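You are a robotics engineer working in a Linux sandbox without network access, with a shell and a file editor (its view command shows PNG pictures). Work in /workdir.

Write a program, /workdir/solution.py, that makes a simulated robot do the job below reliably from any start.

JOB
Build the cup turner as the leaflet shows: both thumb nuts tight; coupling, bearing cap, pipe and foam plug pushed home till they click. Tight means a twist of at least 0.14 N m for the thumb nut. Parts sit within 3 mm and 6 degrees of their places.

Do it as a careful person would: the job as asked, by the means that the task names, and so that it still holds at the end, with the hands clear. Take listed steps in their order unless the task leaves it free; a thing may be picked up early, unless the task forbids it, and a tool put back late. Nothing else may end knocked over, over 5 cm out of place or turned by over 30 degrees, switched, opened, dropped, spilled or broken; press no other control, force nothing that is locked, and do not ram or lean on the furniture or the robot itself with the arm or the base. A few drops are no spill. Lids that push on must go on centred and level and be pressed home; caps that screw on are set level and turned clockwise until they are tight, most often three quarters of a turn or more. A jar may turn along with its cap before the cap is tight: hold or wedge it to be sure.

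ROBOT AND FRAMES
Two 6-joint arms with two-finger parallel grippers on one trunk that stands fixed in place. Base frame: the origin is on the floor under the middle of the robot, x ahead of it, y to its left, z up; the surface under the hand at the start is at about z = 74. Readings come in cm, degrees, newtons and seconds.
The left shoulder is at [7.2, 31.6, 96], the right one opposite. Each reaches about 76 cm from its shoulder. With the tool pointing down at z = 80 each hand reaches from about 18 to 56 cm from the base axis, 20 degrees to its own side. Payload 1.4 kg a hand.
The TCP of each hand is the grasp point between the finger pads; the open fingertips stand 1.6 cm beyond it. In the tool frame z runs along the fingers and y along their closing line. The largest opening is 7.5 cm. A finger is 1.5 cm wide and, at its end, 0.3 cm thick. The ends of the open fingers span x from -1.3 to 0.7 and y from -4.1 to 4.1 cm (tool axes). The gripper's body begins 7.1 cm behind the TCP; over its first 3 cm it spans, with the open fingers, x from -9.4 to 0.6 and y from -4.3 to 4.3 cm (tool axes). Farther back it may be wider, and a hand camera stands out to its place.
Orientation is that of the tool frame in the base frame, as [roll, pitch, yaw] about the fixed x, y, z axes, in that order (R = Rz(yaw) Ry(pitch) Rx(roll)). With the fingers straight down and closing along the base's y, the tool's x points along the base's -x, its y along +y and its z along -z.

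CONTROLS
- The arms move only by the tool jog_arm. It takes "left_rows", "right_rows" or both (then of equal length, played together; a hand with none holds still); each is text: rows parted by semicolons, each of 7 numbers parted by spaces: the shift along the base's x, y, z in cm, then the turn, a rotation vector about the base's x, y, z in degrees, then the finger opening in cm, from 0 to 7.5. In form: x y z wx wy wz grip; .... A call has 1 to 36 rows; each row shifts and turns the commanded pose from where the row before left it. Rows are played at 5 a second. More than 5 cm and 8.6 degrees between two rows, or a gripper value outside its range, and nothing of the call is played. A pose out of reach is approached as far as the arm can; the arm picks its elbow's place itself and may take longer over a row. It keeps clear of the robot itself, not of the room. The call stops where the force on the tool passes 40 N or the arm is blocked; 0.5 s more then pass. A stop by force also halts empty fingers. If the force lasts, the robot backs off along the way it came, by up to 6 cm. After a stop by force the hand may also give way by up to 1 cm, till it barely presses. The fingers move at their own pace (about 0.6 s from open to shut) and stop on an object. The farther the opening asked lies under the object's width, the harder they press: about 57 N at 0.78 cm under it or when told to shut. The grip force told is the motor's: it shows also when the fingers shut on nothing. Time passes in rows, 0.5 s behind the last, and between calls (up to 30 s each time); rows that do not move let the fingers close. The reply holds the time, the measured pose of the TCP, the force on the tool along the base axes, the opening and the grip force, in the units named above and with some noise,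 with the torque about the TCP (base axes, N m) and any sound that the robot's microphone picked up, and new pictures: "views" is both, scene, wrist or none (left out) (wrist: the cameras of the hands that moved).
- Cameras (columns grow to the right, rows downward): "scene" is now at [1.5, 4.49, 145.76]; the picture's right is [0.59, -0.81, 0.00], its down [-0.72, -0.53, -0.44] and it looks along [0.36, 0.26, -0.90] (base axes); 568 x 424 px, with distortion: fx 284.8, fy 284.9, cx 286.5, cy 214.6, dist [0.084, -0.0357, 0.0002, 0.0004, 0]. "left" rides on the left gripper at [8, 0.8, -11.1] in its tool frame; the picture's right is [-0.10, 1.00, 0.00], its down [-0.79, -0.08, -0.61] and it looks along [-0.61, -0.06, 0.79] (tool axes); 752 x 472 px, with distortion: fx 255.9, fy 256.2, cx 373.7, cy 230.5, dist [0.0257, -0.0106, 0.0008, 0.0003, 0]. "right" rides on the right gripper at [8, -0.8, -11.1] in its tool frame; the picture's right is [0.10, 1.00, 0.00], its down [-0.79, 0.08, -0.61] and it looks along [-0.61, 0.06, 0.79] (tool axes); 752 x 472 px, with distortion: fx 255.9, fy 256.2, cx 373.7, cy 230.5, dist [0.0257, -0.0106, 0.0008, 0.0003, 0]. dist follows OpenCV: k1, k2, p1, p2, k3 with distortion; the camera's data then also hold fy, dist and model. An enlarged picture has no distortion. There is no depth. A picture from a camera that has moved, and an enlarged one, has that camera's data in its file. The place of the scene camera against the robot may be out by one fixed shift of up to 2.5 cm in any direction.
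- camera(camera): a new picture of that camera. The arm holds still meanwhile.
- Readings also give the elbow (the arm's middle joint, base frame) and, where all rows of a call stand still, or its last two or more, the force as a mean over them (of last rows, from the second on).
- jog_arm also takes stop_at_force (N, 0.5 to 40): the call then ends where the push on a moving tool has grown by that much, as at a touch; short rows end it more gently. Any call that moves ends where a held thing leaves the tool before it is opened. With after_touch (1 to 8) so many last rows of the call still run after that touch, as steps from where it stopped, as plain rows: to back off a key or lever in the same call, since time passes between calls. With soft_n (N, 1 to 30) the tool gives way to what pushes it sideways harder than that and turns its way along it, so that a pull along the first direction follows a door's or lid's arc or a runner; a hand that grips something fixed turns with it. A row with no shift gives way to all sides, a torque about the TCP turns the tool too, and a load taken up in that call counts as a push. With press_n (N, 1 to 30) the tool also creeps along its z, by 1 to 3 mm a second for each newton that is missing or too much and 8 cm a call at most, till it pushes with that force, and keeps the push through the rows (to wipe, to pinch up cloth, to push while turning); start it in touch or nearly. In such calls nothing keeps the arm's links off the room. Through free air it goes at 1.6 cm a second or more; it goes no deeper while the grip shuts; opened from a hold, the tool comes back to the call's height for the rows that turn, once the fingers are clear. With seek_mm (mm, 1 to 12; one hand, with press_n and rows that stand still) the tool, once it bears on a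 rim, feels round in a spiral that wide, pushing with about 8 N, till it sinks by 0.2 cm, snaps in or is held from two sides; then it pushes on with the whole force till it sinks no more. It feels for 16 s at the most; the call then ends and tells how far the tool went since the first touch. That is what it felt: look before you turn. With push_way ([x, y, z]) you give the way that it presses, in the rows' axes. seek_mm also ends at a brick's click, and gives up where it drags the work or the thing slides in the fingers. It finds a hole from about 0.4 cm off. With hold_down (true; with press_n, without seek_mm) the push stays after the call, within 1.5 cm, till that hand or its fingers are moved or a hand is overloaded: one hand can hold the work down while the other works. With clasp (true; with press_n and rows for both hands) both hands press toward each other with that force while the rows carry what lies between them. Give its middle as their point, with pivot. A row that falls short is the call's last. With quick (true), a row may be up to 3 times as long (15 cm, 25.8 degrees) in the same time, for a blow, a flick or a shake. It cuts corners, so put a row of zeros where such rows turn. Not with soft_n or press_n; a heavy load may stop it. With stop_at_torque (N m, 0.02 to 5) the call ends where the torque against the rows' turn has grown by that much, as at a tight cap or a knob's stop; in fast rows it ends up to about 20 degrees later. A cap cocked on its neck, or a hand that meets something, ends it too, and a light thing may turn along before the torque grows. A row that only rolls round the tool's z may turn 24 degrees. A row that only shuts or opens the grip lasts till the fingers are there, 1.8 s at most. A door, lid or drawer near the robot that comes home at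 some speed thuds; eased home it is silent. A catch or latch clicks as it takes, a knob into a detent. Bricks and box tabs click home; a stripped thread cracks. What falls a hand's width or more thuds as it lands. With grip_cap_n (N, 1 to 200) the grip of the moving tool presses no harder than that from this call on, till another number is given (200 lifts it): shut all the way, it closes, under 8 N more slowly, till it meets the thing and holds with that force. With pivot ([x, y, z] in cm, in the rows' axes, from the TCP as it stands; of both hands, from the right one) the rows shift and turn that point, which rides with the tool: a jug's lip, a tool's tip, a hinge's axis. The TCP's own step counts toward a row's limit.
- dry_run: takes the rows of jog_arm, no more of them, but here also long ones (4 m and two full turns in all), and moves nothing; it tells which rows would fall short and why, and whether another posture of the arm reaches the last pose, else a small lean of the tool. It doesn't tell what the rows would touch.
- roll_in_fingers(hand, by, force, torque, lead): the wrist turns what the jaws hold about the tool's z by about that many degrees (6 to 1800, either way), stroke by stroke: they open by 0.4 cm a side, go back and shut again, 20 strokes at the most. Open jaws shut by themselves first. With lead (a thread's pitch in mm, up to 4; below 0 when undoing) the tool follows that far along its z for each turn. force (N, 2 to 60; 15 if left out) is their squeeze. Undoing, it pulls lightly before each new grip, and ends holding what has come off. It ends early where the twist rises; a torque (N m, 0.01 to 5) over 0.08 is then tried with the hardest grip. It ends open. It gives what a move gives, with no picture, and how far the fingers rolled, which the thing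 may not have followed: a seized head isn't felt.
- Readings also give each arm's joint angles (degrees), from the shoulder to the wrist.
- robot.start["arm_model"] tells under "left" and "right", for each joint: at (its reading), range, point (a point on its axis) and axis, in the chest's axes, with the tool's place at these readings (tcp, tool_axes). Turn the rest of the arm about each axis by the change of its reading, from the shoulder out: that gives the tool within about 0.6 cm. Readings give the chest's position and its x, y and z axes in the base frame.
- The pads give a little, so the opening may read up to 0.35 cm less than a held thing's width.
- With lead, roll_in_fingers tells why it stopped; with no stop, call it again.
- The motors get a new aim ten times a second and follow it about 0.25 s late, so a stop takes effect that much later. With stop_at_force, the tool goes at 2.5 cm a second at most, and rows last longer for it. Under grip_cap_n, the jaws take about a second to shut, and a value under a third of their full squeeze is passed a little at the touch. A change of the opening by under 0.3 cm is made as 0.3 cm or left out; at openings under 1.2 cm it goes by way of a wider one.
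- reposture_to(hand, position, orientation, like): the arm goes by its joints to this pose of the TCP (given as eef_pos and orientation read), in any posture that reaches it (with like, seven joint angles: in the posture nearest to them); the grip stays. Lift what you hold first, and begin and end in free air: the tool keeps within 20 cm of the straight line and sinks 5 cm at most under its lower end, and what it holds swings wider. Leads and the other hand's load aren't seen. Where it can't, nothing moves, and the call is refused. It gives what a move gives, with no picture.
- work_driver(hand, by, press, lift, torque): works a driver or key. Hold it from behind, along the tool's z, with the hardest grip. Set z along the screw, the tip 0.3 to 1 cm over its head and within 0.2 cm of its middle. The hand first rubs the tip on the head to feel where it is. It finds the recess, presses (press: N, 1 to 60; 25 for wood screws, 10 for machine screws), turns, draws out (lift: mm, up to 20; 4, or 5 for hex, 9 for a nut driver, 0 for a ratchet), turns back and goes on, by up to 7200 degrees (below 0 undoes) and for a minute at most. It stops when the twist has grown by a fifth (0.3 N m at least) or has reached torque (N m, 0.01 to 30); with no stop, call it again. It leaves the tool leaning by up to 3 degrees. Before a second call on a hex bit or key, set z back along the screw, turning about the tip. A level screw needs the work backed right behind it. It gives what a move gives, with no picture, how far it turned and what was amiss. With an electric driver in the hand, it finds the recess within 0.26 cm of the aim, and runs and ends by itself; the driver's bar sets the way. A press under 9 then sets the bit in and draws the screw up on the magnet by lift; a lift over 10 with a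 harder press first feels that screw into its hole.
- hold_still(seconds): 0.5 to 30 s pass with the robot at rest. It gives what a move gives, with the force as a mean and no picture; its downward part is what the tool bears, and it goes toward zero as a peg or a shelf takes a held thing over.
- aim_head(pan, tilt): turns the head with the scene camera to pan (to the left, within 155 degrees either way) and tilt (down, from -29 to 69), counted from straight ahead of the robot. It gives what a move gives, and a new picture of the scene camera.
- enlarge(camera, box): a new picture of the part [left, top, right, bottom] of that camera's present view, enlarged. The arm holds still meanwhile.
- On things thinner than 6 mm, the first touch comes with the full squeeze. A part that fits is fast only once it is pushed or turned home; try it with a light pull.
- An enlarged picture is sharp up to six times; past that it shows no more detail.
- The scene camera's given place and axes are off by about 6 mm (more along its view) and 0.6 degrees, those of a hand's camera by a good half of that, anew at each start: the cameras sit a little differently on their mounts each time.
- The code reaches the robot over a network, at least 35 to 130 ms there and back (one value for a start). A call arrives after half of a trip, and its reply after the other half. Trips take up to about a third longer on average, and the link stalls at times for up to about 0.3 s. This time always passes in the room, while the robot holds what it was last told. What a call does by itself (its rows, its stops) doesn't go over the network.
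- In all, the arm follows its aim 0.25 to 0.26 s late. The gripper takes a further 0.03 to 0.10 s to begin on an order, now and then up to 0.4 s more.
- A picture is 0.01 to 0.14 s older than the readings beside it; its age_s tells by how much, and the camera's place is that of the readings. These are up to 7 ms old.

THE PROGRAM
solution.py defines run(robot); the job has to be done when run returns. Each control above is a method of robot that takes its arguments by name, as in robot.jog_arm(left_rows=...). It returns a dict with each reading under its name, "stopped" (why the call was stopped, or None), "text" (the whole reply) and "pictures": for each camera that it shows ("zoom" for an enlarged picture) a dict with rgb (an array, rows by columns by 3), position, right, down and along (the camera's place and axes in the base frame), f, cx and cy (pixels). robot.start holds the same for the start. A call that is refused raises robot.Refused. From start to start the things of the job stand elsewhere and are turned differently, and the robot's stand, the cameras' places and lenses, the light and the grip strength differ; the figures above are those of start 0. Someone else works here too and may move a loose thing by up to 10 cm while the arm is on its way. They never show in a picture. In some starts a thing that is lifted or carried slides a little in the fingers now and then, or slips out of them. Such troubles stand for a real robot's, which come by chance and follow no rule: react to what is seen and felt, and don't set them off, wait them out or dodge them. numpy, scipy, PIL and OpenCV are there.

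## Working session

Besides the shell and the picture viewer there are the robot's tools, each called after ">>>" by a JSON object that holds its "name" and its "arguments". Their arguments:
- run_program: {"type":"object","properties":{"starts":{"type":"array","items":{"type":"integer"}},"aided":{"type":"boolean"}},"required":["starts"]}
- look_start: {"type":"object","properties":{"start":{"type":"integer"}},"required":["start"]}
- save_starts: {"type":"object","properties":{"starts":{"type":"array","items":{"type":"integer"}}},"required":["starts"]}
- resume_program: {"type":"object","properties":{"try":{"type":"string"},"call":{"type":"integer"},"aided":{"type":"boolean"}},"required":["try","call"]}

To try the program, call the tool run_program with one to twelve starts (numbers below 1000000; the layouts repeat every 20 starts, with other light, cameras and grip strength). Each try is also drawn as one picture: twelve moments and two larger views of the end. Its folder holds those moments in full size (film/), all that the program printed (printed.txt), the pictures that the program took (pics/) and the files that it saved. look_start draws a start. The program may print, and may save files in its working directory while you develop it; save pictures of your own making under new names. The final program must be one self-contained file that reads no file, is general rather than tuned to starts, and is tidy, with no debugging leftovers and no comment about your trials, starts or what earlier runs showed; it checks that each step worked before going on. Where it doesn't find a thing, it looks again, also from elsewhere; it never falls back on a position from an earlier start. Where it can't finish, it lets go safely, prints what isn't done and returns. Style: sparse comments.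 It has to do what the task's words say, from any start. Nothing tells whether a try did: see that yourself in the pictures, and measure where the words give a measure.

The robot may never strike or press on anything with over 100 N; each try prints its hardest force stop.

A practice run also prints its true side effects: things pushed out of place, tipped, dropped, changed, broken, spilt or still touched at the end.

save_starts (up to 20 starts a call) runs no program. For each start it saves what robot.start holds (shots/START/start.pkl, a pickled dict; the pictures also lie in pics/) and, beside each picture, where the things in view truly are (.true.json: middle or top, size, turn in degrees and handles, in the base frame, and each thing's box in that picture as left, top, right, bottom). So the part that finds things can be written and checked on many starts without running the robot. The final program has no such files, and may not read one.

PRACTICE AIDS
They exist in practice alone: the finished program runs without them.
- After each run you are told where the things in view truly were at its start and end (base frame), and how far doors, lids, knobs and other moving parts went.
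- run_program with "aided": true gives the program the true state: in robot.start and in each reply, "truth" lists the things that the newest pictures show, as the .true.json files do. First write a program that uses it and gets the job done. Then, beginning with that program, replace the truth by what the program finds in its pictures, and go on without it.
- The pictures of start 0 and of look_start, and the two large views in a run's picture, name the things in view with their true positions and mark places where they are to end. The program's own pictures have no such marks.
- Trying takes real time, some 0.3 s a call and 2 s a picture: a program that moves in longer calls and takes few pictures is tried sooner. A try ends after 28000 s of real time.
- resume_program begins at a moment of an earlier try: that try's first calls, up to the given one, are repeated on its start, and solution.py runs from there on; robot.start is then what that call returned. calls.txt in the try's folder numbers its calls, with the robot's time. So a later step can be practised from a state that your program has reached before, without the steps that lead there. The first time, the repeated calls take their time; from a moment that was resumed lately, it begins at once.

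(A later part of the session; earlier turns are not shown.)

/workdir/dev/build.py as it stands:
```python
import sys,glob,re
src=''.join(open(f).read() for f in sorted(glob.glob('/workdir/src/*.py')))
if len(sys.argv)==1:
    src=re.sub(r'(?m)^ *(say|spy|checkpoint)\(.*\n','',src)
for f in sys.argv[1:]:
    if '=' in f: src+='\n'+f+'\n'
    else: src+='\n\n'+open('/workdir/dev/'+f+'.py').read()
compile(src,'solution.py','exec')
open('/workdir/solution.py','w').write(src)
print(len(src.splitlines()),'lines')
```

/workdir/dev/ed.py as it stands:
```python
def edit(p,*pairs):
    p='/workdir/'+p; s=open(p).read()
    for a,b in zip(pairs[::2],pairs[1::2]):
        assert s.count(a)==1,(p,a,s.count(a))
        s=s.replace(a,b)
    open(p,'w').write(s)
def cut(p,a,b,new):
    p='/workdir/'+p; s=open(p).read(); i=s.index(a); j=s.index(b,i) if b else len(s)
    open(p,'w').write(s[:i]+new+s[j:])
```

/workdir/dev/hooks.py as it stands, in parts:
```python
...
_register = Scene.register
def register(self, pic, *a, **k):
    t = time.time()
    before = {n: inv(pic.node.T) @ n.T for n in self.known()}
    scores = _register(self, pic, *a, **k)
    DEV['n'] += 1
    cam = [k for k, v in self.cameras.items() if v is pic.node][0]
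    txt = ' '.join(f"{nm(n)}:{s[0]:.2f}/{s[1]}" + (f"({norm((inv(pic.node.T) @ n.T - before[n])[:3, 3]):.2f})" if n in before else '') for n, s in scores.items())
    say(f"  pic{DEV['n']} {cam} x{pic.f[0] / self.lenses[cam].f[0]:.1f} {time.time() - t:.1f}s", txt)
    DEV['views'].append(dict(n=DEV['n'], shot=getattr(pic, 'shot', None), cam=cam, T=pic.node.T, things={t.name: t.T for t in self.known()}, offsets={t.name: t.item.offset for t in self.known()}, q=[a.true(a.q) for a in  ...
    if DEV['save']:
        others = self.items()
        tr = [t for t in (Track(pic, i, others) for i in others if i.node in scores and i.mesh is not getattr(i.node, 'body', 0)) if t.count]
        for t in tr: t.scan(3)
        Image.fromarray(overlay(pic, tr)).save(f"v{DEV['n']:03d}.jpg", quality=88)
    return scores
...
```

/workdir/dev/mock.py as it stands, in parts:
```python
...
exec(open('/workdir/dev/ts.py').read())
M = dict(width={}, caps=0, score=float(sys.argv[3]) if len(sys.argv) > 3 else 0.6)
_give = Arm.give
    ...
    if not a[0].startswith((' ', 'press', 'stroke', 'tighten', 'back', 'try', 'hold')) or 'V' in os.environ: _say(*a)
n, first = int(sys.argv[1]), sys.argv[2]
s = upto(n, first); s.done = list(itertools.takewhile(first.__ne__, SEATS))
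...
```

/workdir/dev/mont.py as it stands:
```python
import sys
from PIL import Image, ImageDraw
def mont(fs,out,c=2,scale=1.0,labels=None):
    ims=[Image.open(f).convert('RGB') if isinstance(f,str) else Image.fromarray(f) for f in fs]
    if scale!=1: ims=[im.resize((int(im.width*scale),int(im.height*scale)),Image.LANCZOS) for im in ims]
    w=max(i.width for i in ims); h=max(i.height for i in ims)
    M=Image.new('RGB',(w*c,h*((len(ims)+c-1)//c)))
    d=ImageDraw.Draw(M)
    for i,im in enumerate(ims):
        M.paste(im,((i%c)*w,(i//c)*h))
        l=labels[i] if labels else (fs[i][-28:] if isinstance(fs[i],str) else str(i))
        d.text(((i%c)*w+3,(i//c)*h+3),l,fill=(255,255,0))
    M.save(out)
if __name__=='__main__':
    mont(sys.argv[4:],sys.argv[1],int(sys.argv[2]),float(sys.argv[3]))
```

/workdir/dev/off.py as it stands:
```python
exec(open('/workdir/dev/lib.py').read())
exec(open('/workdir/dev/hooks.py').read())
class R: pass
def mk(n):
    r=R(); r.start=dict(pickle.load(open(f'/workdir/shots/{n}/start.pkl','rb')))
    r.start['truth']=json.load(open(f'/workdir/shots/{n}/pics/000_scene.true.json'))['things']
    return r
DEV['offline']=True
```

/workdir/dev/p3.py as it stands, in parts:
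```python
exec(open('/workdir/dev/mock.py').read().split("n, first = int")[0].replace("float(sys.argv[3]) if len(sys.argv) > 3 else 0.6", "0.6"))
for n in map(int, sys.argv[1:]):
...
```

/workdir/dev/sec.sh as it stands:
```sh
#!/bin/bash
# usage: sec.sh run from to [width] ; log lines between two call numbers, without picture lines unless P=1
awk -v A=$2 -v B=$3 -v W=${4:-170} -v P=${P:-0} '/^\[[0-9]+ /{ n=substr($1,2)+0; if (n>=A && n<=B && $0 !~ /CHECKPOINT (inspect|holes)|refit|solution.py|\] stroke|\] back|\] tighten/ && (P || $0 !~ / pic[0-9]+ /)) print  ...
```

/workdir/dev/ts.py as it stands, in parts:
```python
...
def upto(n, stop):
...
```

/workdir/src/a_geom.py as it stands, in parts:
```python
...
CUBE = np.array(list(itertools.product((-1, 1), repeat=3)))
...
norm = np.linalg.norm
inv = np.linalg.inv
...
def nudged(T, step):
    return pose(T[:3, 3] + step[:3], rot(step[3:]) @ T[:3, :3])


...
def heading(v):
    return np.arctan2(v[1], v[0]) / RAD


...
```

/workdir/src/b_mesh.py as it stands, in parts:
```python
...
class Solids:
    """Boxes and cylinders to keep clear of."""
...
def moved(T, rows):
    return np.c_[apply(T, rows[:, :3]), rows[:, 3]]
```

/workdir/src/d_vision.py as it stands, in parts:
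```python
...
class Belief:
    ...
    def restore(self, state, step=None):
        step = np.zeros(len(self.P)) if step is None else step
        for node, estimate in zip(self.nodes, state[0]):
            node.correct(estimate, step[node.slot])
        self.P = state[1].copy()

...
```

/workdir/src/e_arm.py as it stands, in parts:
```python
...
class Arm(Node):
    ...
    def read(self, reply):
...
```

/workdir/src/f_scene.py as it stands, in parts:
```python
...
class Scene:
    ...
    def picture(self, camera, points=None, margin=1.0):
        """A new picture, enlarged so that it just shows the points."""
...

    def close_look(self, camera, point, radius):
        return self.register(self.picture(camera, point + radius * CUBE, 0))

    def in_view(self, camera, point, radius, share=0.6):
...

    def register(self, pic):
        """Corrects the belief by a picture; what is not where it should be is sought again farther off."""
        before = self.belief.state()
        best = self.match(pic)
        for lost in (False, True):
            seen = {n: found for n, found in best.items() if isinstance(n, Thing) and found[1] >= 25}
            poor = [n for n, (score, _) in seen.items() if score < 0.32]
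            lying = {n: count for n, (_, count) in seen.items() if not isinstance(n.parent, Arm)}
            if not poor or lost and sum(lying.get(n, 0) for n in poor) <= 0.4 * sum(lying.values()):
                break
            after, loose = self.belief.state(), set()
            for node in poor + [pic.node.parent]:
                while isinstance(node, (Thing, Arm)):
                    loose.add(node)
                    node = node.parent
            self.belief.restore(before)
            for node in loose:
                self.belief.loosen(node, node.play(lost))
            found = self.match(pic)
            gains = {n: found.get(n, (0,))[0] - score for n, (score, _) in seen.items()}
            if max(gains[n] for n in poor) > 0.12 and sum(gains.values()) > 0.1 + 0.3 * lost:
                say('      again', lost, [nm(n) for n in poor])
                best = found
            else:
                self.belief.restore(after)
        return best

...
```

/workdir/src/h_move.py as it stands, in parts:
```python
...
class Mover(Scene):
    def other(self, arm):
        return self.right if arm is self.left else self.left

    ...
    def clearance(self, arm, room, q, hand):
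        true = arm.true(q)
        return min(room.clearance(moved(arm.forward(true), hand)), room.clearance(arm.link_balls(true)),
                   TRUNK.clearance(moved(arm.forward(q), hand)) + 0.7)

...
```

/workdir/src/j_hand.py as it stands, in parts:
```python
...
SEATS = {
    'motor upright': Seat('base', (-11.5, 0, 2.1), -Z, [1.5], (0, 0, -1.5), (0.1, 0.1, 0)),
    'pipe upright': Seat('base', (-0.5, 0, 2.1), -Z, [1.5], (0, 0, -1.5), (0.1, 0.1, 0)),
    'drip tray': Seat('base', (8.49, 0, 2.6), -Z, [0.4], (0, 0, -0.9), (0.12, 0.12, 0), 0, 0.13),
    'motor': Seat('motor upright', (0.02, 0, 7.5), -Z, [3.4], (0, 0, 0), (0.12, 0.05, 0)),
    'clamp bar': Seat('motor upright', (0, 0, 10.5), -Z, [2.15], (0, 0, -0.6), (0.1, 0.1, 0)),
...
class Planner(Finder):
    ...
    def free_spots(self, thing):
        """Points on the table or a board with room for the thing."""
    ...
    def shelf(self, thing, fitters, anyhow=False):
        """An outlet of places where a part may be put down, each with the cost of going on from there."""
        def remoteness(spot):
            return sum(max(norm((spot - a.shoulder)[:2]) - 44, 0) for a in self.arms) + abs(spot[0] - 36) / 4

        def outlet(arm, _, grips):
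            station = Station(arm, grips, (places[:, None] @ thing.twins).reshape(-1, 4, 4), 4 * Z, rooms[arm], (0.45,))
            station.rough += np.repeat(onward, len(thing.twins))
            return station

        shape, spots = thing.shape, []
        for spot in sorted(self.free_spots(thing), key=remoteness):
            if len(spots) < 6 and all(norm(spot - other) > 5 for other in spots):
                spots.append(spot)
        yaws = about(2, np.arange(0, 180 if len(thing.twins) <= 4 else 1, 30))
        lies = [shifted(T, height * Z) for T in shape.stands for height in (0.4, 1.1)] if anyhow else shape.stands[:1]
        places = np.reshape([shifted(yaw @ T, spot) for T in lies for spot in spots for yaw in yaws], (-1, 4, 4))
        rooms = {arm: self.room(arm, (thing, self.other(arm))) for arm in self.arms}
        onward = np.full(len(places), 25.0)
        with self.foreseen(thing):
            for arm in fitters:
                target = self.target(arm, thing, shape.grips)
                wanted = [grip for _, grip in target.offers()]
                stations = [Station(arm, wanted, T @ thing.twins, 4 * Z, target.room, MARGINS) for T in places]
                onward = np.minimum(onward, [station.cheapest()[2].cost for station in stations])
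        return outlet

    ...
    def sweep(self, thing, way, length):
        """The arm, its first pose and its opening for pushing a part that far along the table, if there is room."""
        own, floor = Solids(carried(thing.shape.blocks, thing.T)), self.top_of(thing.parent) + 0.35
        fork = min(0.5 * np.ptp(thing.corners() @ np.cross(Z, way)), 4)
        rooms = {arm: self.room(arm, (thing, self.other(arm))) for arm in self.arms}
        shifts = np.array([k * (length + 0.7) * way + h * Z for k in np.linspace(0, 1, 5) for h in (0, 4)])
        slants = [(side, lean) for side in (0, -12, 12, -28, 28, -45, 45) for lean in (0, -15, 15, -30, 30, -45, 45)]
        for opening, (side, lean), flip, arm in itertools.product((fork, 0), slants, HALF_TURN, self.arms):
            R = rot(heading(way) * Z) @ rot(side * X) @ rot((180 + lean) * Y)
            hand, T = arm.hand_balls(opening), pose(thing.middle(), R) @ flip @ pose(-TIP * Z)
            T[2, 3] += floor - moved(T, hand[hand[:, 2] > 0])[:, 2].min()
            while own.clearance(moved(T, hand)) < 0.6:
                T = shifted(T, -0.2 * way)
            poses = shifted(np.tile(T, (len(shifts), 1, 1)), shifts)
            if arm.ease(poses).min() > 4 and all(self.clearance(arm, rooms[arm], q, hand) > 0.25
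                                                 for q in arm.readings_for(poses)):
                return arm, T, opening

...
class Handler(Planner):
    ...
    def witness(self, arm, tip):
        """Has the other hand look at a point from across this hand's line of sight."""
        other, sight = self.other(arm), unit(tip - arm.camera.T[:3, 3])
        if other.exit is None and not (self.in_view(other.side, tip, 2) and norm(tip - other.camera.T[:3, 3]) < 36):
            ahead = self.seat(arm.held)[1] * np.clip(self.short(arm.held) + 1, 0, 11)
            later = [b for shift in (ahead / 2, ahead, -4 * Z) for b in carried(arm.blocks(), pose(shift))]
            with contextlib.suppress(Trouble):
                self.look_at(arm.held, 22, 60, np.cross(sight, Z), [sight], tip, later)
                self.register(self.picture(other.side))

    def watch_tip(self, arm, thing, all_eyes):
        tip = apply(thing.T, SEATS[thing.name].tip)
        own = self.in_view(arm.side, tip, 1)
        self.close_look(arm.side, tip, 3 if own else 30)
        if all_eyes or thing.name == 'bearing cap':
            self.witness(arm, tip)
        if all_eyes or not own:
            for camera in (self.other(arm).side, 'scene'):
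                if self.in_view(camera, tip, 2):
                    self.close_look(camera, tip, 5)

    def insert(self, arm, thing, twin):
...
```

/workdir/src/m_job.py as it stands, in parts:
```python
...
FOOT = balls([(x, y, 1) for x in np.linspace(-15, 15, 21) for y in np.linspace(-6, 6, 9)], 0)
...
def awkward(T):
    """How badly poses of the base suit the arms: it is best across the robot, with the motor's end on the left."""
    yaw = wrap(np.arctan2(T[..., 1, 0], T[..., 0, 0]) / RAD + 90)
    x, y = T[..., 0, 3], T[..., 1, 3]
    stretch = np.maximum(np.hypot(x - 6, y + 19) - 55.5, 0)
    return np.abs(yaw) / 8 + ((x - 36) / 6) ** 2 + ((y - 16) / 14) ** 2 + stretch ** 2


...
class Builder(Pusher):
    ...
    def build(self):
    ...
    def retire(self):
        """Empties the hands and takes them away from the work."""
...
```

```bash
cd /workdir && grep -n "def play" -A6 src/e_arm.py; grep -n "close_look\|\.register(" src/*.py; cat > /tmp/e2.py <<'EOF'
exec(open('/workdir/dev/ed.py').read())
edit('src/j_hand.py',
"""        def remoteness(spot):
            return sum(max(norm((spot - a.shoulder)[:2]) - 44, 0) for a in self.arms) + abs(spot[0] - 36) / 4
""",
"""        def remoteness(arms, spot):
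            return sum(max(norm((spot - a.shoulder)[:2]) - 44, 0) for a in arms) + abs(spot[0] - 36) / 4
""",
"""        shape, spots = thing.shape, []
        for spot in sorted(self.free_spots(thing), key=remoteness):
            if len(spots) < 6 and all(norm(spot - other) > 5 for other in spots):
                spots.append(spot)
""",
"""        shape, free, spots = thing.shape, self.free_spots(thing), []
        for arms, count in ((self.arms, 6), ([self.left], 8), ([self.right], 10)):
            for spot in sorted(free, key=functools.partial(remoteness, arms)):
                if len(spots) < count and all(norm(spot - other) > 5 for other in spots):
                    spots.append(spot)
""",
"""all(self.clearance(arm, rooms[arm], q, hand) > 0.25
""", """all(self.clearance(arm, rooms[arm], q, hand) > 0.25 - 0.05 * self.whim
""",
"""                self.register(self.picture(other.side))
""", """                self.register(self.picture(other.side), steady=True)
""",
"""                    self.close_look(camera, tip, 5)
""", """                    self.close_look(camera, tip, 5, steady=True)
""")
edit('src/f_scene.py',
"""    def close_look(self, camera, point, radius):
        return self.register(self.picture(camera, point + radius * CUBE, 0))
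""", """    def close_look(self, camera, point, radius, steady=False):
        return self.register(self.picture(camera, point + radius * CUBE, 0), steady)
""",
"""    def register(self, pic):
        \"\"\"Corrects the belief by a picture; what is not where it should be is sought again farther off.\"\"\"
""", """    def register(self, pic, steady=False):
        \"\"\"Corrects the belief by a picture, with more play where it fits ill; if all is steady, only for the camera.\"\"\"
""",
"""            for node in poor + [pic.node.parent]:
""", """            for node in poor * (not steady) + [pic.node.parent]:
""")
EOF
cat > dev/mock2.py <<'EOF'
# the mock from a checkpoint: python dev/mock2.py RUN CK
src = open('/workdir/dev/mock.py').read().split("n, first = ")[0].replace("float(sys.argv[3]) if len(sys.argv) > 3 else 0.6", "0.6")
exec(src)
s = restore(None, Builder, sys.argv[1], int(sys.argv[2]))
for a in s.arms: a.aim = a.q
if len(sys.argv) > 3: exec(sys.argv[3])
s.build(); s.retire()
EOF
grep -n CHECKPOINT runs/069_start114/log.txt | tail -5
export OMP_NUM_THREADS=1 OPENBLAS_NUM_THREADS=1; timeout 200 python dev/mock2.py 069_start114 476 2>&1 | cut -c1-150 | head -30
```

```text
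111:    def play(self, lost=False):
112-        return np.r_[np.full(6, 1.2 * lost), np.zeros(3), 2 * SLACK]
113-
114-    def estimate(self):
115-        return self.errors
116-
117-    def correct(self, estimate, step):
src/f_scene.py:136:    def close_look(self, camera, point, radius):
src/f_scene.py:137:        return self.register(self.picture(camera, point + radius * CUBE, 0))
src/hh_find.py:208:        self.register(wide)
src/hh_find.py:272:            self.register(wide)
src/j_hand.py:352:            self.register(self.picture(camera))
src/j_hand.py:438:                self.register(self.picture(other.side))
src/j_hand.py:443:        self.close_look(arm.side, tip, 3 if own else 30)
src/j_hand.py:449:                    self.close_look(camera, tip, 5)
src/k_nut.py:36:        self.close_look(arm.side, nut.T[:3, 3], 3)
src/k_nut.py:99:                self.close_look(arm.side, nut.T[:3, 3], 3)
src/k_nut.py:105:        self.close_look(arm.side, nut.T[:3, 3], 3)
src/l_push.py:45:        self.register(self.picture(arm.side))
src/l_push.py:148:        self.close_look(arm.side, apply(upright.T, (2, 0, 7.5)), 4)
353:[390 882s] CHECKPOINT coupling
400:[448 1030s] CHECKPOINT bush
438:[473 1102s] CHECKPOINT bearing cap
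441:[476 1109s] CHECKPOINT inspect
445:[479 1117s] CHECKPOINT inspect
```

```bash
cd /workdir && export OMP_NUM_THREADS=1 OPENBLAS_NUM_THREADS=1; timeout 120 python -u dev/mock2.py 069_start114 473 2>&1 | cut -c1-150 | head -24
```

```text
[473 0s] STEP bearing cap
[473 0s] ways bearing cap target (50 0) ()
[473 0s] ways bearing cap outlet (50 0) ((38.82 left True))
[473 0s] gripped bearing cap 1.40 1.30 [ 0.  0.  0.  0. -0.  0.]
[473 0s] lifted [0. 0. 0.] [ 0.   0.   1.2  0.  -0.   0. ]
[473 0s] ways bearing cap target (1 0) ()
[473 0s] ways bearing cap outlet (1 0) ((34.51 left True))
[473 0s] gripped bearing cap 1.20 1.10 [ 0.    0.02 -0.05  0.12 -0.08  0.  ]
[473 0s] ways bearing cap target (0 1) ((15.60 right True))
[473 0s] gripped bearing cap 1.20 1.10 [-0.  0. -0.  0.  0.  0.]
[473 0s] ways bearing cap target (1 0) ((1.95 left False))
[473 0s] fed -0.02 [0. 0. 0.] [ 0.    0.   -0.02]
[473 0s] bearing cap sits [ 0.  0. -0.  0.  0.  0.]
[473 0s] touch left 3.44 [ 0.05 -0.   -1.  ] [ 0.03  1.   -0.  ]
[473 0s] cap stands 0.00
[473 0s] TROUBLE the bearing cap does not click
[473 0s] ways bearing cap target (10 0) ()
[473 0s] ways bearing cap outlet (10 0) ((41.40 left True))
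[473 0s] gripped bearing cap 1.20 1.10 [ 0. -0.  0. -0. -0. -0.]
[473 0s] lifted [0. 0. 0.] [ 0.02  0.    1.2  -0.   -0.   -0.  ]
[473 0s] comes along (0.60 0.60)
[473 0s] ways bearing cap target (1 0) ()
[473 0s] ways bearing cap outlet (1 0) ((35.65 left True))
[473 0s] gripped bearing cap 1.20 1.10 [-0. -0. -0. -0.  0. -0.]
```

```bash
cd /workdir && python /tmp/e2.py && sed -i 's/^def register(self, pic, \*a, \*\*k):/def register(self, pic, *a, **k):/' dev/hooks.py && export OMP_NUM_THREADS=1 OPENBLAS_NUM_THREADS=1; time (timeout 400 python -u dev/mock2.py 069_start114 473 2>&1 | cut -c1-150 | grep -E 'ways|TROUBLE|STEP|Error|line' | head -40)
```

```text
[473 0s] STEP bearing cap
[473 0s] ways bearing cap target (50 0) ()
[473 0s] ways bearing cap outlet (50 0) ((24.93 left True))
[473 0s] ways bearing cap target (1 0) ()
[473 0s] ways bearing cap outlet (1 0) ((20.62 left True))
[473 0s] ways bearing cap target (0 1) ((15.34 right True))
[473 0s] ways bearing cap target (1 0) ((2.11 left False))
[473 0s] TROUBLE the bearing cap does not click
[473 0s] ways bearing cap target (10 0) ()
[473 0s] ways bearing cap outlet (10 0) ((28.69 left True))
[473 0s] ways bearing cap target (1 0) ()
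[473 0s] ways bearing cap outlet (1 0) ((24.32 left True))
[473 0s] ways bearing cap target (0 1) ()
[473 0s] ways bearing cap outlet (0 1) ((13.19 right False))
[473 0s] ways bearing cap target (2 10) ((10.27 left False))
[473 0s] ways bearing cap target (1 0) ((3.90 left False))
[473 0s] STEP pipe
[473 0s] ways pipe target (10 22) ((9.67 right False))
[473 0s] ways pipe target (0 1) ((6.97 right False))
[473 0s] STEP foam plug
[473 0s] ways foam plug target (1 1) ((5.93 left False) (10.22 right False))
[473 0s] ways foam plug target (1 0) ((5.18 left False))
[473 0s] STEP built
real	0m43.184s
user	0m42.760s
sys	0m0.402s
```

```bash
cd /workdir && cat > /tmp/e3.py <<'EOF'
exec(open('/workdir/dev/ed.py').read())
edit('src/j_hand.py',
"""            return sum(max(norm((spot - a.shoulder)[:2]) - 44, 0) for a in arms) + abs(spot[0] - 36) / 4
""",
"""            stretch = sum(max(norm((spot - a.shoulder)[:2]) - 44, 0) for a in arms)
            return stretch + abs(spot[0] - 36) / 4 + 8 * self.whim * self.belief.random.random()
""")
EOF
python /tmp/e3.py; python dev/build.py; python dev/lint.py
cat > dev/mock3.py <<'EOF'
# the mock with a shifted base: python dev/mock3.py LAYOUT STEP SEED
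src = open('/workdir/dev/mock.py').read().split("n, first = ")[0].replace("float(sys.argv[3]) if len(sys.argv) > 3 else 0.6", "0.6")
exec(src)
n, first = int(sys.argv[1]), sys.argv[2]
s = upto(n, first); s.done = list(itertools.takewhile(first.__ne__, SEATS))
rng = np.random.default_rng(int(sys.argv[3]) * 100 + n); b = s.base
clutter = Solids(s.clutter([b] + [s.things[k] for k in s.done]))
for k in range(50):
    T = nudged(b.T, np.r_[rng.uniform(-3, 3), rng.uniform(-1, 1), 0, 0, 0, rng.uniform(-6, 6)])
    if clutter.clearance(moved(T, FOOT)) > 0.3 and awkward(T) < awkward(b.T) + 1.2: b.local = inv(s.table.T) @ T; break
for a in s.arms: a.aim = a.q
print('base', b.T[:2, 3], heading(b.T[:3, 0]))
s.build(); s.retire(); print('FINISHED')
EOF
export OMP_NUM_THREADS=1 OPENBLAS_NUM_THREADS=1; mkdir -p /tmp/mk; seq 0 19 | timeout 570 xargs -P 2 -I{} sh -c 'timeout 200 python -u dev/mock3.py {} "bearing cap" 1 > /tmp/mk/{}.txt 2>&1'; for n in $(seq 0 19); do echo "$n $(head -1 /tmp/mk/$n.txt | cut -c1-40) ways $(grep -c ways /tmp/mk/$n.txt) $(grep TROUBLE /tmp/mk/$n.txt | grep -v 'cap does not click' | cut -c8-70 | sort | uniq -c | tr '\n' ' ') $(tail -1 /tmp/mk/$n.txt | cut -c1-60)"; done
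```

```text
2834 lines
unused consts []
undefined set()
unused attrs set()
long []
0 base [29.76 30.95] -88.84233955122373 ways 22  FINISHED
1 base [40.87  8.42] -86.58233505636028 ways 10  FINISHED
2 base [34.67  9.77] -86.11395867380584 ways 11  FINISHED
3 base [37.97 17.85] -93.81588326286834 ways 10  FINISHED
4 base [31.95 28.95] -86.95333778249294 ways 24  FINISHED
5 base [33.33 20.98] -94.83924653464051 ways 18  FINISHED
6 base [38.79 24.18] -100.52655972202878 ways 14  FINISHED
7 base [31.39 21.36] -89.96715141696903 ways 18  FINISHED
8 base [40.58 14.16] -99.58513331648432 ways 10  FINISHED
9 base [39.66 26.08] -75.99908709226675 ways 18  FINISHED
10 base [40.17 11.32] -87.44972003373121 ways 11  FINISHED
11 base [36.31 13.44] -89.92842822602081 ways 10  FINISHED
12 base [37.   20.99] -82.41591890810413 ways 18  FINISHED
13 base [43.73 17.8 ] -94.26284690543721 ways 25  FINISHED
14 base [35.56 27.88] -90.7993892913594 ways 18  FINISHED
15 base [45.6  17.11] -89.46997126862605 ways 18  FINISHED
16 base [39.13 11.05] -87.5138620868109 ways 10  FINISHED
17 base [36.22 28.32] -88.75126631695359 ways 18  FINISHED
18 base [41.28 24.18] -97.6693492519503 ways 18  FINISHED
19 base [38.45 22.21] -95.71349424149122 ways 18  FINISHED
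```

```bash
cd /workdir && echo == 114; dev/sec.sh 069_start114 126 168 170 | grep -v route | tail -22; echo == 123; dev/sec.sh 069_start123 200 345 150 | grep -v route | awk 'NR<14 || /TROUBLE|hold|weigh|again|sits|try (0|5|6|11|12|17) /' | head -50; echo == 117; dev/sec.sh 069_start117 640 665 170 | grep -v route | tail -14
```

```text
== 114
[126 263s] inspect drip tray [ 0.37 -0.64 -0.67] ((100.16 1.16 B2 0 0) (60.52 1.14 B2 179 0))
[126 263s] ways drip tray target (65 57) ((2.83 left False) (5.47 right False))
[133 287s] gripped drip tray 5.60 0.00 [-0.05 -0.01 0.1 -0.03 0.04 -0.1 ]
[133 287s] TROUBLE the fingers missed the drip tray
[139 294s] inspect drip tray [-0.12 -0.67 -0.73] ((46.65 0.75 B2 2 2) (12.29 0.68 B2 178 1) (10.43 0.69 B2 156 23))
[142 302s] inspect drip tray [ 0.68 0. -0.73] ((16.09 0.39 B2 1 1) (-12.00 0.29 B2 179 0) (-29.77 0.28 B2 163 16))
[143 308s] outlook 0 left (tray)
[145 308s] drip tray [27. 3.25] ((87.11 1.29) (42.62 1.36) (20.39 0.77))
[148 313s] inspect drip tray [ 0.57 0.21 -0.8 ] ((124.20 1.22 B2 0 0) (66.56 1.28 B2 179 0) (30.16 0.82 B2 158 21) (14.86 0.84 B2 166 13))
[148 313s] ways drip tray target (84 69) ((2.93 left False) (5.84 right False))
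[156 332s] gripped drip tray 5.60 5.51 [ 0.04 0.05 -0.08 0.11 -0.07 -0.04]
[157 333s] lifted [ 0.6 0.1 -1.3] [-0.03 0.04 0.92 -0.01 0.01 0.01]
[158 335s] ways drip tray target (1 0) ((1.43 left False))
[160 339s] hold [-0.03 -0.01 0.34 0.38 -0.49 -0. ] -0.02
[163 344s] try 0 [0. 0. 0.] 0.70
[164 347s] fed 0.03 [0. 0.1 3.5] [ 0.08 -0.01 0.03]
[168 352s] drip tray sits [ 0.03 0.01 0. 2.87 0.37 -0.22]
[168 352s] CHECKPOINT motor
[168 352s] ways motor target (11 0) ((1.66 left False))
== 123
[205 450s] try 0 [0. 0. 0.] 2.39
[206 452s] fed 2.12 [ 0.5 -0.3 2.7] [0.01 0.2 2.12]
[207 454s] try 1 [-0.04 0.04 -0. ] 2.38
[208 457s] fed 2.10 [-1.8 -0.2 2.9] [-0.04 0.12 2.1 ]
[210 462s] try 2 [ 0.01 -0.08 0. ] 2.39
[211 465s] fed 2.11 [0.4 0.3 1.4] [0.02 0.22 2.11]
[212 467s] try 3 [0.06 0.08 0. ] 2.47
[213 470s] fed 2.08 [-3.1 0.1 1.1] [0.06 0.37 2.08]
[215 474s] try 4 [-0.11 -0.02 -0. ] 2.50
[216 477s] fed 2.07 [-0.2 0. 3.8] [-0.1 0.34 2.07]
[218 482s] try 5 [ 0.11 -0.07 0. ] 2.42
[219 485s] fed 2.07 [-0.3 -0.1 2.1] [0.05 0.25 2.07]
[221 486s] hold [-0.01 0. 0.01 0. -0.14 -0.03] 0.00
[228 504s] try 6 [-0.04 0.14 -0. ] 2.51
[239 532s] try 11 [0.06 0.18 0. ] 2.42
[242 536s] hold [-0. 0. 0.01 -0.02 -1.11 -0.2 ] 0.00
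[247 543s] try 12 [-0.17 -0.1 -0. ] 2.43
[262 581s] try 17 [-0.24 0.01 -0. ] 2.35
[263 584s] TROUBLE the clamp bar does not go in
[270 598s] hold [-0.03 0. 0.05 0.05 -1.58 -0.13] 0.00
[275 607s] try 0 [0. 0. 0.] 2.44
[285 632s] try 5 [ 0.11 -0.07 0. ] 2.52
[288 636s] hold [ 0.01 0. -0. -0.01 -0.1 -0.15] 0.00
[296 655s] try 6 [-0.04 0.14 -0. ] 2.40
[309 688s] try 11 [0.06 0.18 0. ] 2.43
[312 691s] hold [-0.01 0. 0. -0. -1.11 -0.12] 0.00
[316 698s] try 12 [-0.17 -0.1 -0. ] 2.47
[328 728s] try 17 [-0.24 0.01 -0. ] 2.40
[329 731s] TROUBLE the clamp bar does not go in
[336 754s] hold [-0.01 0. -0.02 -0. -1.05 -0.11] 0.00
== 117
[640 1506s] press 4 0.13 [-0.07 -0. 0.04] [ 0.6 -3.8 -1.4] ([-0.1 1.8 -0.6] [-0.14 -0.41 0.01 -0.74 0.73 -0.53])
[641 1508s] press 6 0.20 [-0.09 -0. -0.02] [-1.6 -7.9 -1.4] ([-0.1 4.6 -1.6] [-0.19 -0.49 -0.11 -1.11 0.95 -0.46])
[642 1510s] press 8 0.29 [-0.17 -0.01 0.03] [ -1.9 -10.6 -0.6] ([ 0.7 4.8 -0.2] [-0.17 -0.48 -0.07 -0.84 0.97 -0.69])
[643 1511s] press 10 0.44 [-0.22 -0.01 0.11] [ 0.8 -7.2 0.2] ([ 1.1 6.1 -0.3] [-0.21 -0.51 -0.13 -1.03 1.02 -0.76])
[644 1513s] press 12 0.48 [-0.23 -0.01 0.14] [ -1.7 -14.6 -0.6] ([-0.5 8.7 -1.6] [-0.27 -0.62 -0.17 -1.16 1.28 -1.01])
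[645 1515s] press 14 0.57 [-0.28 -0.01 0.25] [ -0.3 -13.1 -0.6] ([ 0. 10.2 -0.2] [-0.27 -0.67 -0.22 -1.26 1.38 -0.99])
[646 1517s] jog_arm heard: snap | stopped in row 6 (right hand): the arm was blocked
[646 1517s] pressed 16 0.57 stopped in row 6 (right hand): the arm was blocked True
[651 1523s] pipe sits [ 0.19 0.01 -0.29 0.76 0.02 0.22]
[651 1523s] TROUBLE the pipe does not sit right
[653 1526s] again False (bar n2)
[653 1526s] CHECKPOINT foam plug
[653 1526s] ways foam plug target (1 1) ((5.68 left False) (9.47 right False))
```

```bash
cd /workdir && P=1 dev/sec.sh 069_start123 196 206 260 | grep -v route;  P=1 dev/sec.sh 069_start123 220 230 260 | grep -v route; P=1 dev/sec.sh 069_start123 330 360 220 | grep -v route; P=1 dev/sec.sh 069_start114 158 168 260 | grep pic
```

```text
[196 424s] lifted [ 0. 0.2 -0.6] [ 0. -0.09 0.95 -0.19 0.04 -0.19]
[197 426s] ways clamp bar target (1 0) ((2.65 left False))
[199 433s] pic44 left x1.0 1.2s base:0.46/195(0.15) leaflet:0.58/67(0.20) B1:0.86/147(0.17) B2:0.84/106(0.18) PU:0.62/129(0.15) MU:0.33/26(0.15) motor:0.55/8(0.14) pipe:0.66/60(0.20) foam:0.64/68(0.16) tray:0.52/115(0.15) bar:0.55/74(0.03) L:0.60/121
[199 433s] pic45 left x1.0 0.4s base:0.46/194(0.01) leaflet:0.58/67(0.01) B1:0.86/147(0.01) B2:0.85/106(0.01) PU:0.63/129(0.02) MU:0.35/26(0.01) pipe:0.66/60(0.01) foam:0.65/68(0.01) tray:0.53/115(0.01) bar:0.55/74(0.01) L:0.60/121
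[199 433s] hold [ 0. 0.03 0.03 -0.02 0.67 -0.59] 0.00
[201 438s] pic46 left x3.1 0.9s base:0.44/107(0.08) leaflet:0.72/85(0.10) B1:0.77/41(0.06) PU:0.61/56(0.07) motor:0.53/71(0.08) bar:0.58/166(0.03) L:0.61/235
[205 450s] try 0 [0. 0. 0.] 2.39
[206 452s] fed 2.12 [ 0.5 -0.3 2.7] [0.01 0.2 2.12]
[221 486s] pic47 left x1.0 3.6s base:0.49/204(0.13) leaflet:0.67/69(0.19) B1:0.86/144(0.16) B2:0.85/108(0.20) PU:0.62/139(0.12) MU:0.30/28(0.12) motor:0.42/48(0.10) pipe:0.69/58(0.22) foam:0.65/45(0.17) tray:0.52/115(0.15) bar:0.58/74(0.01) L:0.59/121
[221 486s] hold [-0.01 0. 0.01 0. -0.14 -0.03] 0.00
[222 486s] pic48 left x1.0 2.0s base:0.50/204(0.01) leaflet:0.70/69(0.01) B1:0.86/145(0.01) B2:0.86/108(0.02) PU:0.61/139(0.01) MU:0.30/28(0.01) motor:0.47/48(0.01) pipe:0.69/59(0.02) foam:0.69/43(0.02) tray:0.52/114(0.01) bar:0.57/74(0.01) L:0.58/121
[225 500s] pic49 right x1.0 0.9s base:0.67/113(0.10) leaflet:0.55/232(0.14) B1:0.77/69(0.10) PU:0.55/129(0.09) MU:0.58/76(0.07) motor:0.67/72(0.05) tray:0.60/83(0.12) cap:0.59/28(0.15) bar:0.52/45(0.16) n1:0.44/19(0.08) R:0.58/151
[226 500s] pic50 right x3.8 0.3s leaflet:0.70/21(0.02) B1:0.74/91(0.04) MU:0.53/231(0.01) motor:0.61/274(0.01) bar:0.53/180(0.03) R:0.60/254
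[227 500s] pic51 scene x6.0 0.2s base:0.20/20(0.00) leaflet:0.81/24(0.01) B1:0.86/95(0.01) MU:0.61/86(0.01) motor:0.59/52(0.01) bar:0.45/99(0.02)
[228 504s] try 6 [-0.04 0.14 -0. ] 2.51
[229 507s] fed 2.07 [-0.6 0. 0.1] [-0.07 0.41 2.07]
[230 509s] try 7 [-0.07 -0.14 -0. ] 2.47
[332 734s] pic69 scene x4.1 0.8s base:0.70/282(0.00) B1:0.87/16(0.00) B2:0.68/63(0.00) PU:0.59/35(0.00) MU:0.62/94(0.00) motor:0.67/40(0.00) foam:0.61/60(0.00) tray:0.65/213(0.01) bar:0.75/50(0.25)
[332 734s] ways clamp bar target (1 0) ()
[332 734s] ways clamp bar outlet (1 0) ()
[332 734s] ways clamp bar outlet (1 0) ((36.47 left True))
[336 754s] pic70 left x1.0 1.1s base:0.61/275(0.19) leaflet:0.58/200(0.24) B2:0.74/139(0.19) PU:0.44/172(0.18) pipe:0.62/35(0.20) foam:0.56/101(0.16) bush:0.56/51(0.22) tray:0.63/149(0.17) bar:0.50/73(0.02) L:0.63/118
[336 754s] hold [-0.01 0. -0.02 -0. -1.05 -0.11] 0.00
[339 769s] pic71 right x1.0 1.3s leaflet:0.57/26(0.42) B1:0.77/27(0.57) PU:0.65/54(0.37) MU:0.57/25(0.44) motor:0.53/20(0.43) n1:0.56/13(0.47) R:0.60/123 base:0.61/179(0.37) B2:0.54/85(0.21) pipe:0.58/42(0.21) foam:0.7
[341 771s] pic72 right x2.2 1.1s base:0.63/203(0.34) leaflet:0.80/25(0.44) B1:0.79/27(0.59) PU:0.61/115(0.33) MU:0.57/55(0.42) motor:0.60/33(0.39) tray:0.65/286(0.27) bar:0.50/204(0.31) n1:0.64/32(0.46) n2:0.53/18(0.56
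[345 778s] pic73 right x2.1 0.8s base:0.65/190(0.03) leaflet:0.80/31(0.04) B1:0.74/25(0.07) PU:0.59/86(0.03) MU:0.66/25(0.04) motor:0.71/9(0.04) tray:0.56/329(0.03) bar:0.63/188(0.02) n1:0.69/30(0.05) R:0.58/145
[349 786s] gripped clamp bar 1.20 1.16 [0.02 0.1 0.06 0.05 0.04 0.2 ]
[352 796s] ways clamp bar target (0 1) ((10.70 right True))
[354 798s] pic74 right x1.0 0.7s base:0.64/217(0.17) leaflet:0.64/80(0.21) B1:0.69/20(0.19) B2:0.53/63(0.12) PU:0.58/89(0.17) MU:0.54/60(0.18) motor:0.61/73(0.16) tray:0.63/231(0.15) cap:0.57/14(0.17) bar:0.61/99(0.12)
[354 798s] hold [-0.03 0.07 0.09 -0.44 -0.4 -0.02] 0.00
[356 805s] pic75 left x1.0 0.8s base:0.62/216(0.17) leaflet:0.35/219(0.17) B2:0.72/46(0.19) PU:0.46/147(0.16) pipe:0.64/38(0.17) tray:0.60/117(0.15) bar:0.68/68(0.23) L:0.68/135
[358 807s] pic76 left x2.2 0.6s base:0.65/217(0.05) leaflet:0.62/102(0.06) B2:0.71/76(0.08) PU:0.49/64(0.05) pipe:0.62/81(0.07) tray:0.68/196(0.06) bar:0.73/160(0.05) L:0.74/186
[160 339s] pic35 left x1.0 0.8s base:0.69/309(0.13) B2:0.82/49(0.13) pipe:0.55/24(0.13) foam:0.47/19(0.12) tray:0.61/251(0.31) L:0.67/127 PU:0.58/162(0.13)
[160 339s] pic36 left x1.0 0.9s base:0.71/310(0.02) B2:0.83/49(0.01) PU:0.69/158(0.02) pipe:0.57/24(0.01) foam:0.46/17(0.01) tray:0.62/249(0.03) L:0.67/128
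[162 341s] pic37 left x3.4 0.3s base:0.77/173(0.02) tray:0.49/480(0.01) L:0.62/219
[168 352s] pic38 left x1.0 1.3s base:0.68/205(0.10) leaflet:0.82/66(0.18) B2:0.80/71(0.15) PU:0.57/153(0.09) pipe:0.42/12(0.14) foam:0.55/44(0.12) tray:0.65/217(0.07) L:0.62/145
```

```bash
cd /workdir && python dev/mont.py /tmp/m.png 2 1.0 runs/069_start123/v046.jpg runs/069_start123/v050.jpg runs/069_start114/v037.jpg runs/069_start114/v038.jpg
```

```text
(no output)
```

View /tmp/m.png

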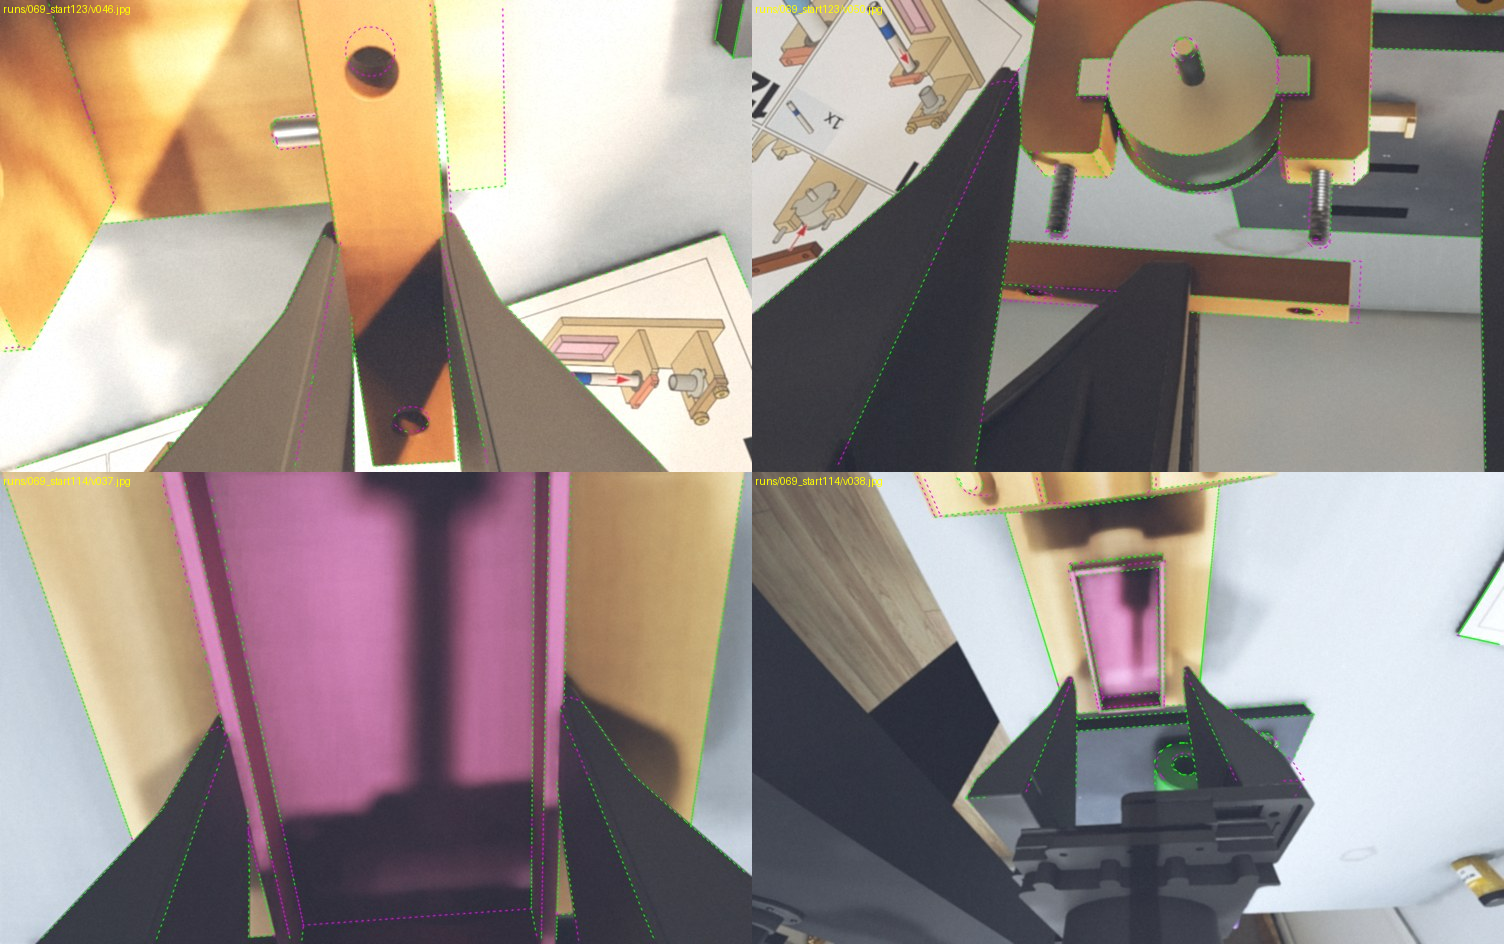

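```bash
cd /workdir && cat dev/replay.py; grep CHECKPOINT runs/069_start123/log.txt | sed -n 4,12p; cat src/d_vision.py | sed -n 165,324p
```

```text
# offline replay of a run's calls: R = Replay(run, first_call)
exec(open('/workdir/dev/off.py').read())
class Replay:
    def __init__(self, run, skip=0, start=None):
        d = glob.glob(f'/workdir/runs/{run}*')[0]
        self.log = pickle.load(open(d + '/log.pkl', 'rb'))
        fs = [f for f in sorted(glob.glob(d + '/pics/*.json'), key=lambda f: int(f.split('/')[-1].split('_')[0])) if 'true' not in f]
        idx = [i for i, (n, k, r) in enumerate(self.log) if n in ('camera', 'enlarge', 'aim_head')]
        self.files = dict(zip(idx, fs[-len(idx):])); self.i = skip
        self.start = start or [r for n, k, r in self.log[:skip] if 't' in r][-1]
    def __getattr__(self, name):
        def f(**k):
            n, kk, r = self.log[self.i]
            if n != name: raise SystemExit(f'diverged at {self.i}: {n} vs {name}')
            r = dict(r)
            if self.i in self.files:
                fn = self.files[self.i]; d = json.load(open(fn)); d['rgb'] = np.array(Image.open(fn[:-5] + '.png').convert('RGB'))
                r['pictures'] = {fn.split('_')[-1][:-5]: d}
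            self.i += 1
            return r
        return f
Replay.Refused = KeyError
def replayed(run, cls=None):
    d = glob.glob(f'/workdir/runs/{run}*')[0]
    r = Replay(run, 0, pickle.load(open(d + '/start.pkl', 'rb')))
    DEV.update(save=False, calls=0, n=0, start=r.start)
    return (cls or Builder)(r)
def checkpoint(*a): pass
class Halt(Exception): pass
def until(s, n, f):
    """Runs f till picture n is to be registered; returns that picture."""
    reg = Scene.register
    def hook(self, pic):
        if DEV['n'] + 1 == n: raise Halt(pic)
        return reg(self, pic)
    Scene.register = hook
    try: f()
    except Halt as h: return h.args[0]
    finally: Scene.register = reg
def draw(s, pic):
    others = s.items()
    tr = [t for t in (Track(pic, i, others) for i in others if isinstance(i.node, (Thing, Arm)) and i.mesh is not getattr(i.node, 'body', 0)) if t.count]
    for t in tr: t.scan(3)
    return overlay(pic, tr)
[131 272s] CHECKPOINT drip tray
[134 277s] CHECKPOINT inspect
[159 334s] CHECKPOINT motor
[182 392s] CHECKPOINT clamp bar
[185 398s] CHECKPOINT inspect
[188 406s] CHECKPOINT inspect
[385 870s] CHECKPOINT first nut
[388 877s] CHECKPOINT inspect
[456 1059s] CHECKPOINT second nut
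        self.normal = along[:, ::-1] * (1, -1)
        self.scale = self.pic.f[0] / apply(inv(self.pic.node.T), self.points)[:, 2]

    def layers(self):
        return (np.round(np.arctan2(self.normal[:, 1], self.normal[:, 0]) * 8 / np.pi).astype(int) % 8).tolist()

    def scan(self, reach):
        """Finds the strongest few picture edges along each point's normal."""
        self.origin, self.across = self.pixels, self.normal
        steps = np.arange(-int(reach) - 3, int(reach) + 3.1, 0.5)
        along = self.normal[:, ::-1] * (-1, 1)
        profile = 0
        for t in (-3, -1.5, 0, 1.5, 3):
            grid = ((self.pixels + t * along)[:, None] + steps[:, None] * self.normal[:, None]).astype(np.float32)
            profile += cv2.remap(self.pic.tone, grid, None, cv2.INTER_LINEAR, borderMode=cv2.BORDER_REPLICATE) / 5
        slope = norm(gaussian_filter1d(profile, 1.3, axis=1, order=1, mode='nearest'), axis=2) * 2
        ridge = slope - gaussian_filter1d(slope, 6, axis=1, mode='nearest')
        a, b, c = slope[:, :-2], slope[:, 1:-1], slope[:, 2:]
        strength = np.where((b > a) & (b >= c), np.maximum(ridge[:, 1:-1], 0), 0)
        place = steps[1:-1] + 0.25 * (a - c) / np.minimum(a - 2 * b + c, -1e-6)
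        best = np.argsort(-strength, axis=1)[:, :5]
        self.offsets = np.take_along_axis(place, best, 1)
        self.trust = edge_trust(np.take_along_axis(strength, best, 1) / self.pic.grain)

    def match(self, width):
        """Distance to the matching picture edge, and a weight for it."""
        miss = self.offsets - ((self.pixels - self.origin) * self.across).sum(1)[:, None]
        odds = self.trust * np.exp(-0.5 * (miss / np.maximum(width, 0.022 * self.scale)[:, None]) ** 2)
        return (odds ** 2 * miss).sum(1) / ((odds ** 2).sum(1) + 1e-12), odds.max(1)

    def slopes(self):
        """How the pixels move as the item shifts and turns about the middle of the points."""
        ahead = self.pic.project(self.points[:, None] + 0.001 * np.eye(3))
        shift = (ahead - self.pixels[:, None]).transpose(0, 2, 1) / 0.001
        return np.concatenate([shift, np.cross((self.points - self.points.mean(0))[:, None], shift) * RAD], 2)

    def evidence(self, width):
        """Normal equations of that shift and turn; one picture is trusted only so far."""
        miss, weight = self.match(width)
        w = np.sqrt(weight) / (2 * np.hypot(0.3 + 0.25 * width, 0.008 * self.scale))
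        J = np.einsum('ijk,ij->ik', self.slopes(), self.across) * w[:, None]
        sight = self.points.mean(0) - self.pic.node.T[:3, 3]
        floor = np.diag(spread(0.012, 0.1) ** 2)
        floor[:3, :3] += np.outer(sight, sight) * 0.002 ** 2
        soften = inv(np.eye(6) + J.T @ J @ floor)
        return soften @ J.T @ J, soften @ J.T @ (miss * w)


def agreement(tracks, node=None):
    """How well the points found picture edges, from 0 to about 0.9, and how many points there are."""
    odds = np.concatenate([np.zeros(0)] + [t.match(1.1)[1] for t in tracks if node in (None, t.item.node)])
    return (float(odds.mean()) if len(odds) else 0.0), len(odds)


# ---------------------------------------------------------------- what is known

class Belief:
    """The joint covariance of all nodes, and its update by pictures."""

    def __init__(self):
        self.nodes, self.P = [], np.zeros((0, 0))
        self.random = np.random.default_rng(1)

    def reset(self, node, sigma):
        if node.slot is None:
            node.slot = np.arange(len(sigma)) + len(self.P)
            self.nodes.append(node)
            self.P = np.pad(self.P, (0, len(sigma)))
        self.P[node.slot], self.P[:, node.slot] = 0, 0
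        self.loosen(node, sigma)

    def loosen(self, node, sigma):
        self.P[node.slot, node.slot] += np.square(sigma)

    def fade(self, slots, keep, sigma):
        self.P[slots] *= keep
        self.P[:, slots] *= keep
        self.P[slots, slots] += (1 - keep ** 2) * np.square(sigma)

    def recast(self, node, J):
        """Makes the node's unknowns these sums of the former unknowns."""
        self.P[node.slot] = J @ self.P
        self.P[:, node.slot] = self.P @ J.T

    def state(self):
        return [n.estimate() for n in self.nodes], self.P.copy()

    def restore(self, state, step=None):
        step = np.zeros(len(self.P)) if step is None else step
        for node, estimate in zip(self.nodes, state[0]):
            node.correct(estimate, step[node.slot])
        self.P = state[1].copy()

    def slopes(self, node, other, point):
        """How the unknowns shift a point of node, and turn node, against the other node."""
        J = np.zeros((6, len(self.P)))
        for link, sign in ((node, 1), (other, -1)):
            while link is not None:
                if link.slot is not None:
                    J[:, link.slot] += sign * link.twists()
                link = link.parent
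        J[:3] -= skew(point) @ J[3:] * RAD
        return J

    def track_slopes(self, track):
        return self.slopes(track.item.node, track.pic.node, track.points.mean(0))

    def blur(self, track):
        """How far off the track may be, in pixels."""
        J, S = self.track_slopes(track), track.slopes()
        return float(np.sqrt(((S @ (J @ self.P @ J.T)) * S).sum((1, 2)).mean()))

    def fit(self, pic, items, others, reach, step=None):
        """Draws the items' edges onto those of the picture; returns the tracks."""
        before, size, caps = self.state(), len(self.P), {}
        step = np.zeros(size) if step is None else step
        self.restore(before, step)
        while True:
            tracks = [t for t in (Track(pic, item, others) for item in items) if t.count > 2]
            for t in tracks:
                t.cap = caps.setdefault(id(t.item), 1 + 1.5 * self.blur(t))
                t.scan(1.3 * min(reach, 2 * t.cap))
            for share in (0.6, 0.48, 0.38, 0.3):
                H, g = np.zeros((size, size)), np.zeros(size)
                for t in tracks:
                    J, (h, pull) = self.track_slopes(t), t.evidence(min(max(reach * share, 0.9), t.cap))
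                    H += J.T @ h @ J
                    g += J.T @ pull
                narrowed = np.linalg.solve(np.eye(size) + before[1] @ H, before[1])
                step = narrowed @ (g + H @ step)
                self.restore(before, step)
                for t in tracks:
                    t.locate()
            if reach <= 3:
                self.P = (narrowed + narrowed.T) / 2
                return tracks
            reach = max(3, reach * 0.42)

    def leads(self, pic, tracks, tries):
        """Starting points for a fit, from a coarse search over what the covariance allows."""
        J = np.concatenate([t.slopes() @ self.track_slopes(t) for t in tracks])
        pixels, layers = np.concatenate([t.pixels for t in tracks]), sum((t.layers() for t in tracks), [])
        values, vectors = np.linalg.eigh(self.P)
        root = vectors * np.sqrt(np.maximum(values, 0))
        moves = J @ root
        reach = min(2.6 * norm(moves.mean(0), axis=1).max(), 170)
        shrink = int(np.clip(reach / 22, 1, 4))
        maps, found = pic.edge_maps(shrink), []
        for k in range(tries):
            bend = moves @ self.random.normal(size=len(root)) * (k > 0)
            bend -= bend.mean(0)
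            bent = (pixels + bend + 0.5) / shrink - 0.5
            score, shift = peak(shift_scores(maps, bent, layers, int(reach / shrink) + 2))
            found.append((score, bend + shift * shrink))
        kept = []
        for _, move in sorted(found, key=lambda f: -f[0]):
            if len(kept) < 3 and all(norm(move - other, axis=1).mean() > 4 * shrink for other in kept):
                kept.append(move)
        A = moves.reshape(-1, len(root)) / shrink / 3
        return [root @ np.linalg.solve(A.T @ A + np.eye(len(root)), A.T @ move.ravel() / shrink / 3) for move in kept]
```

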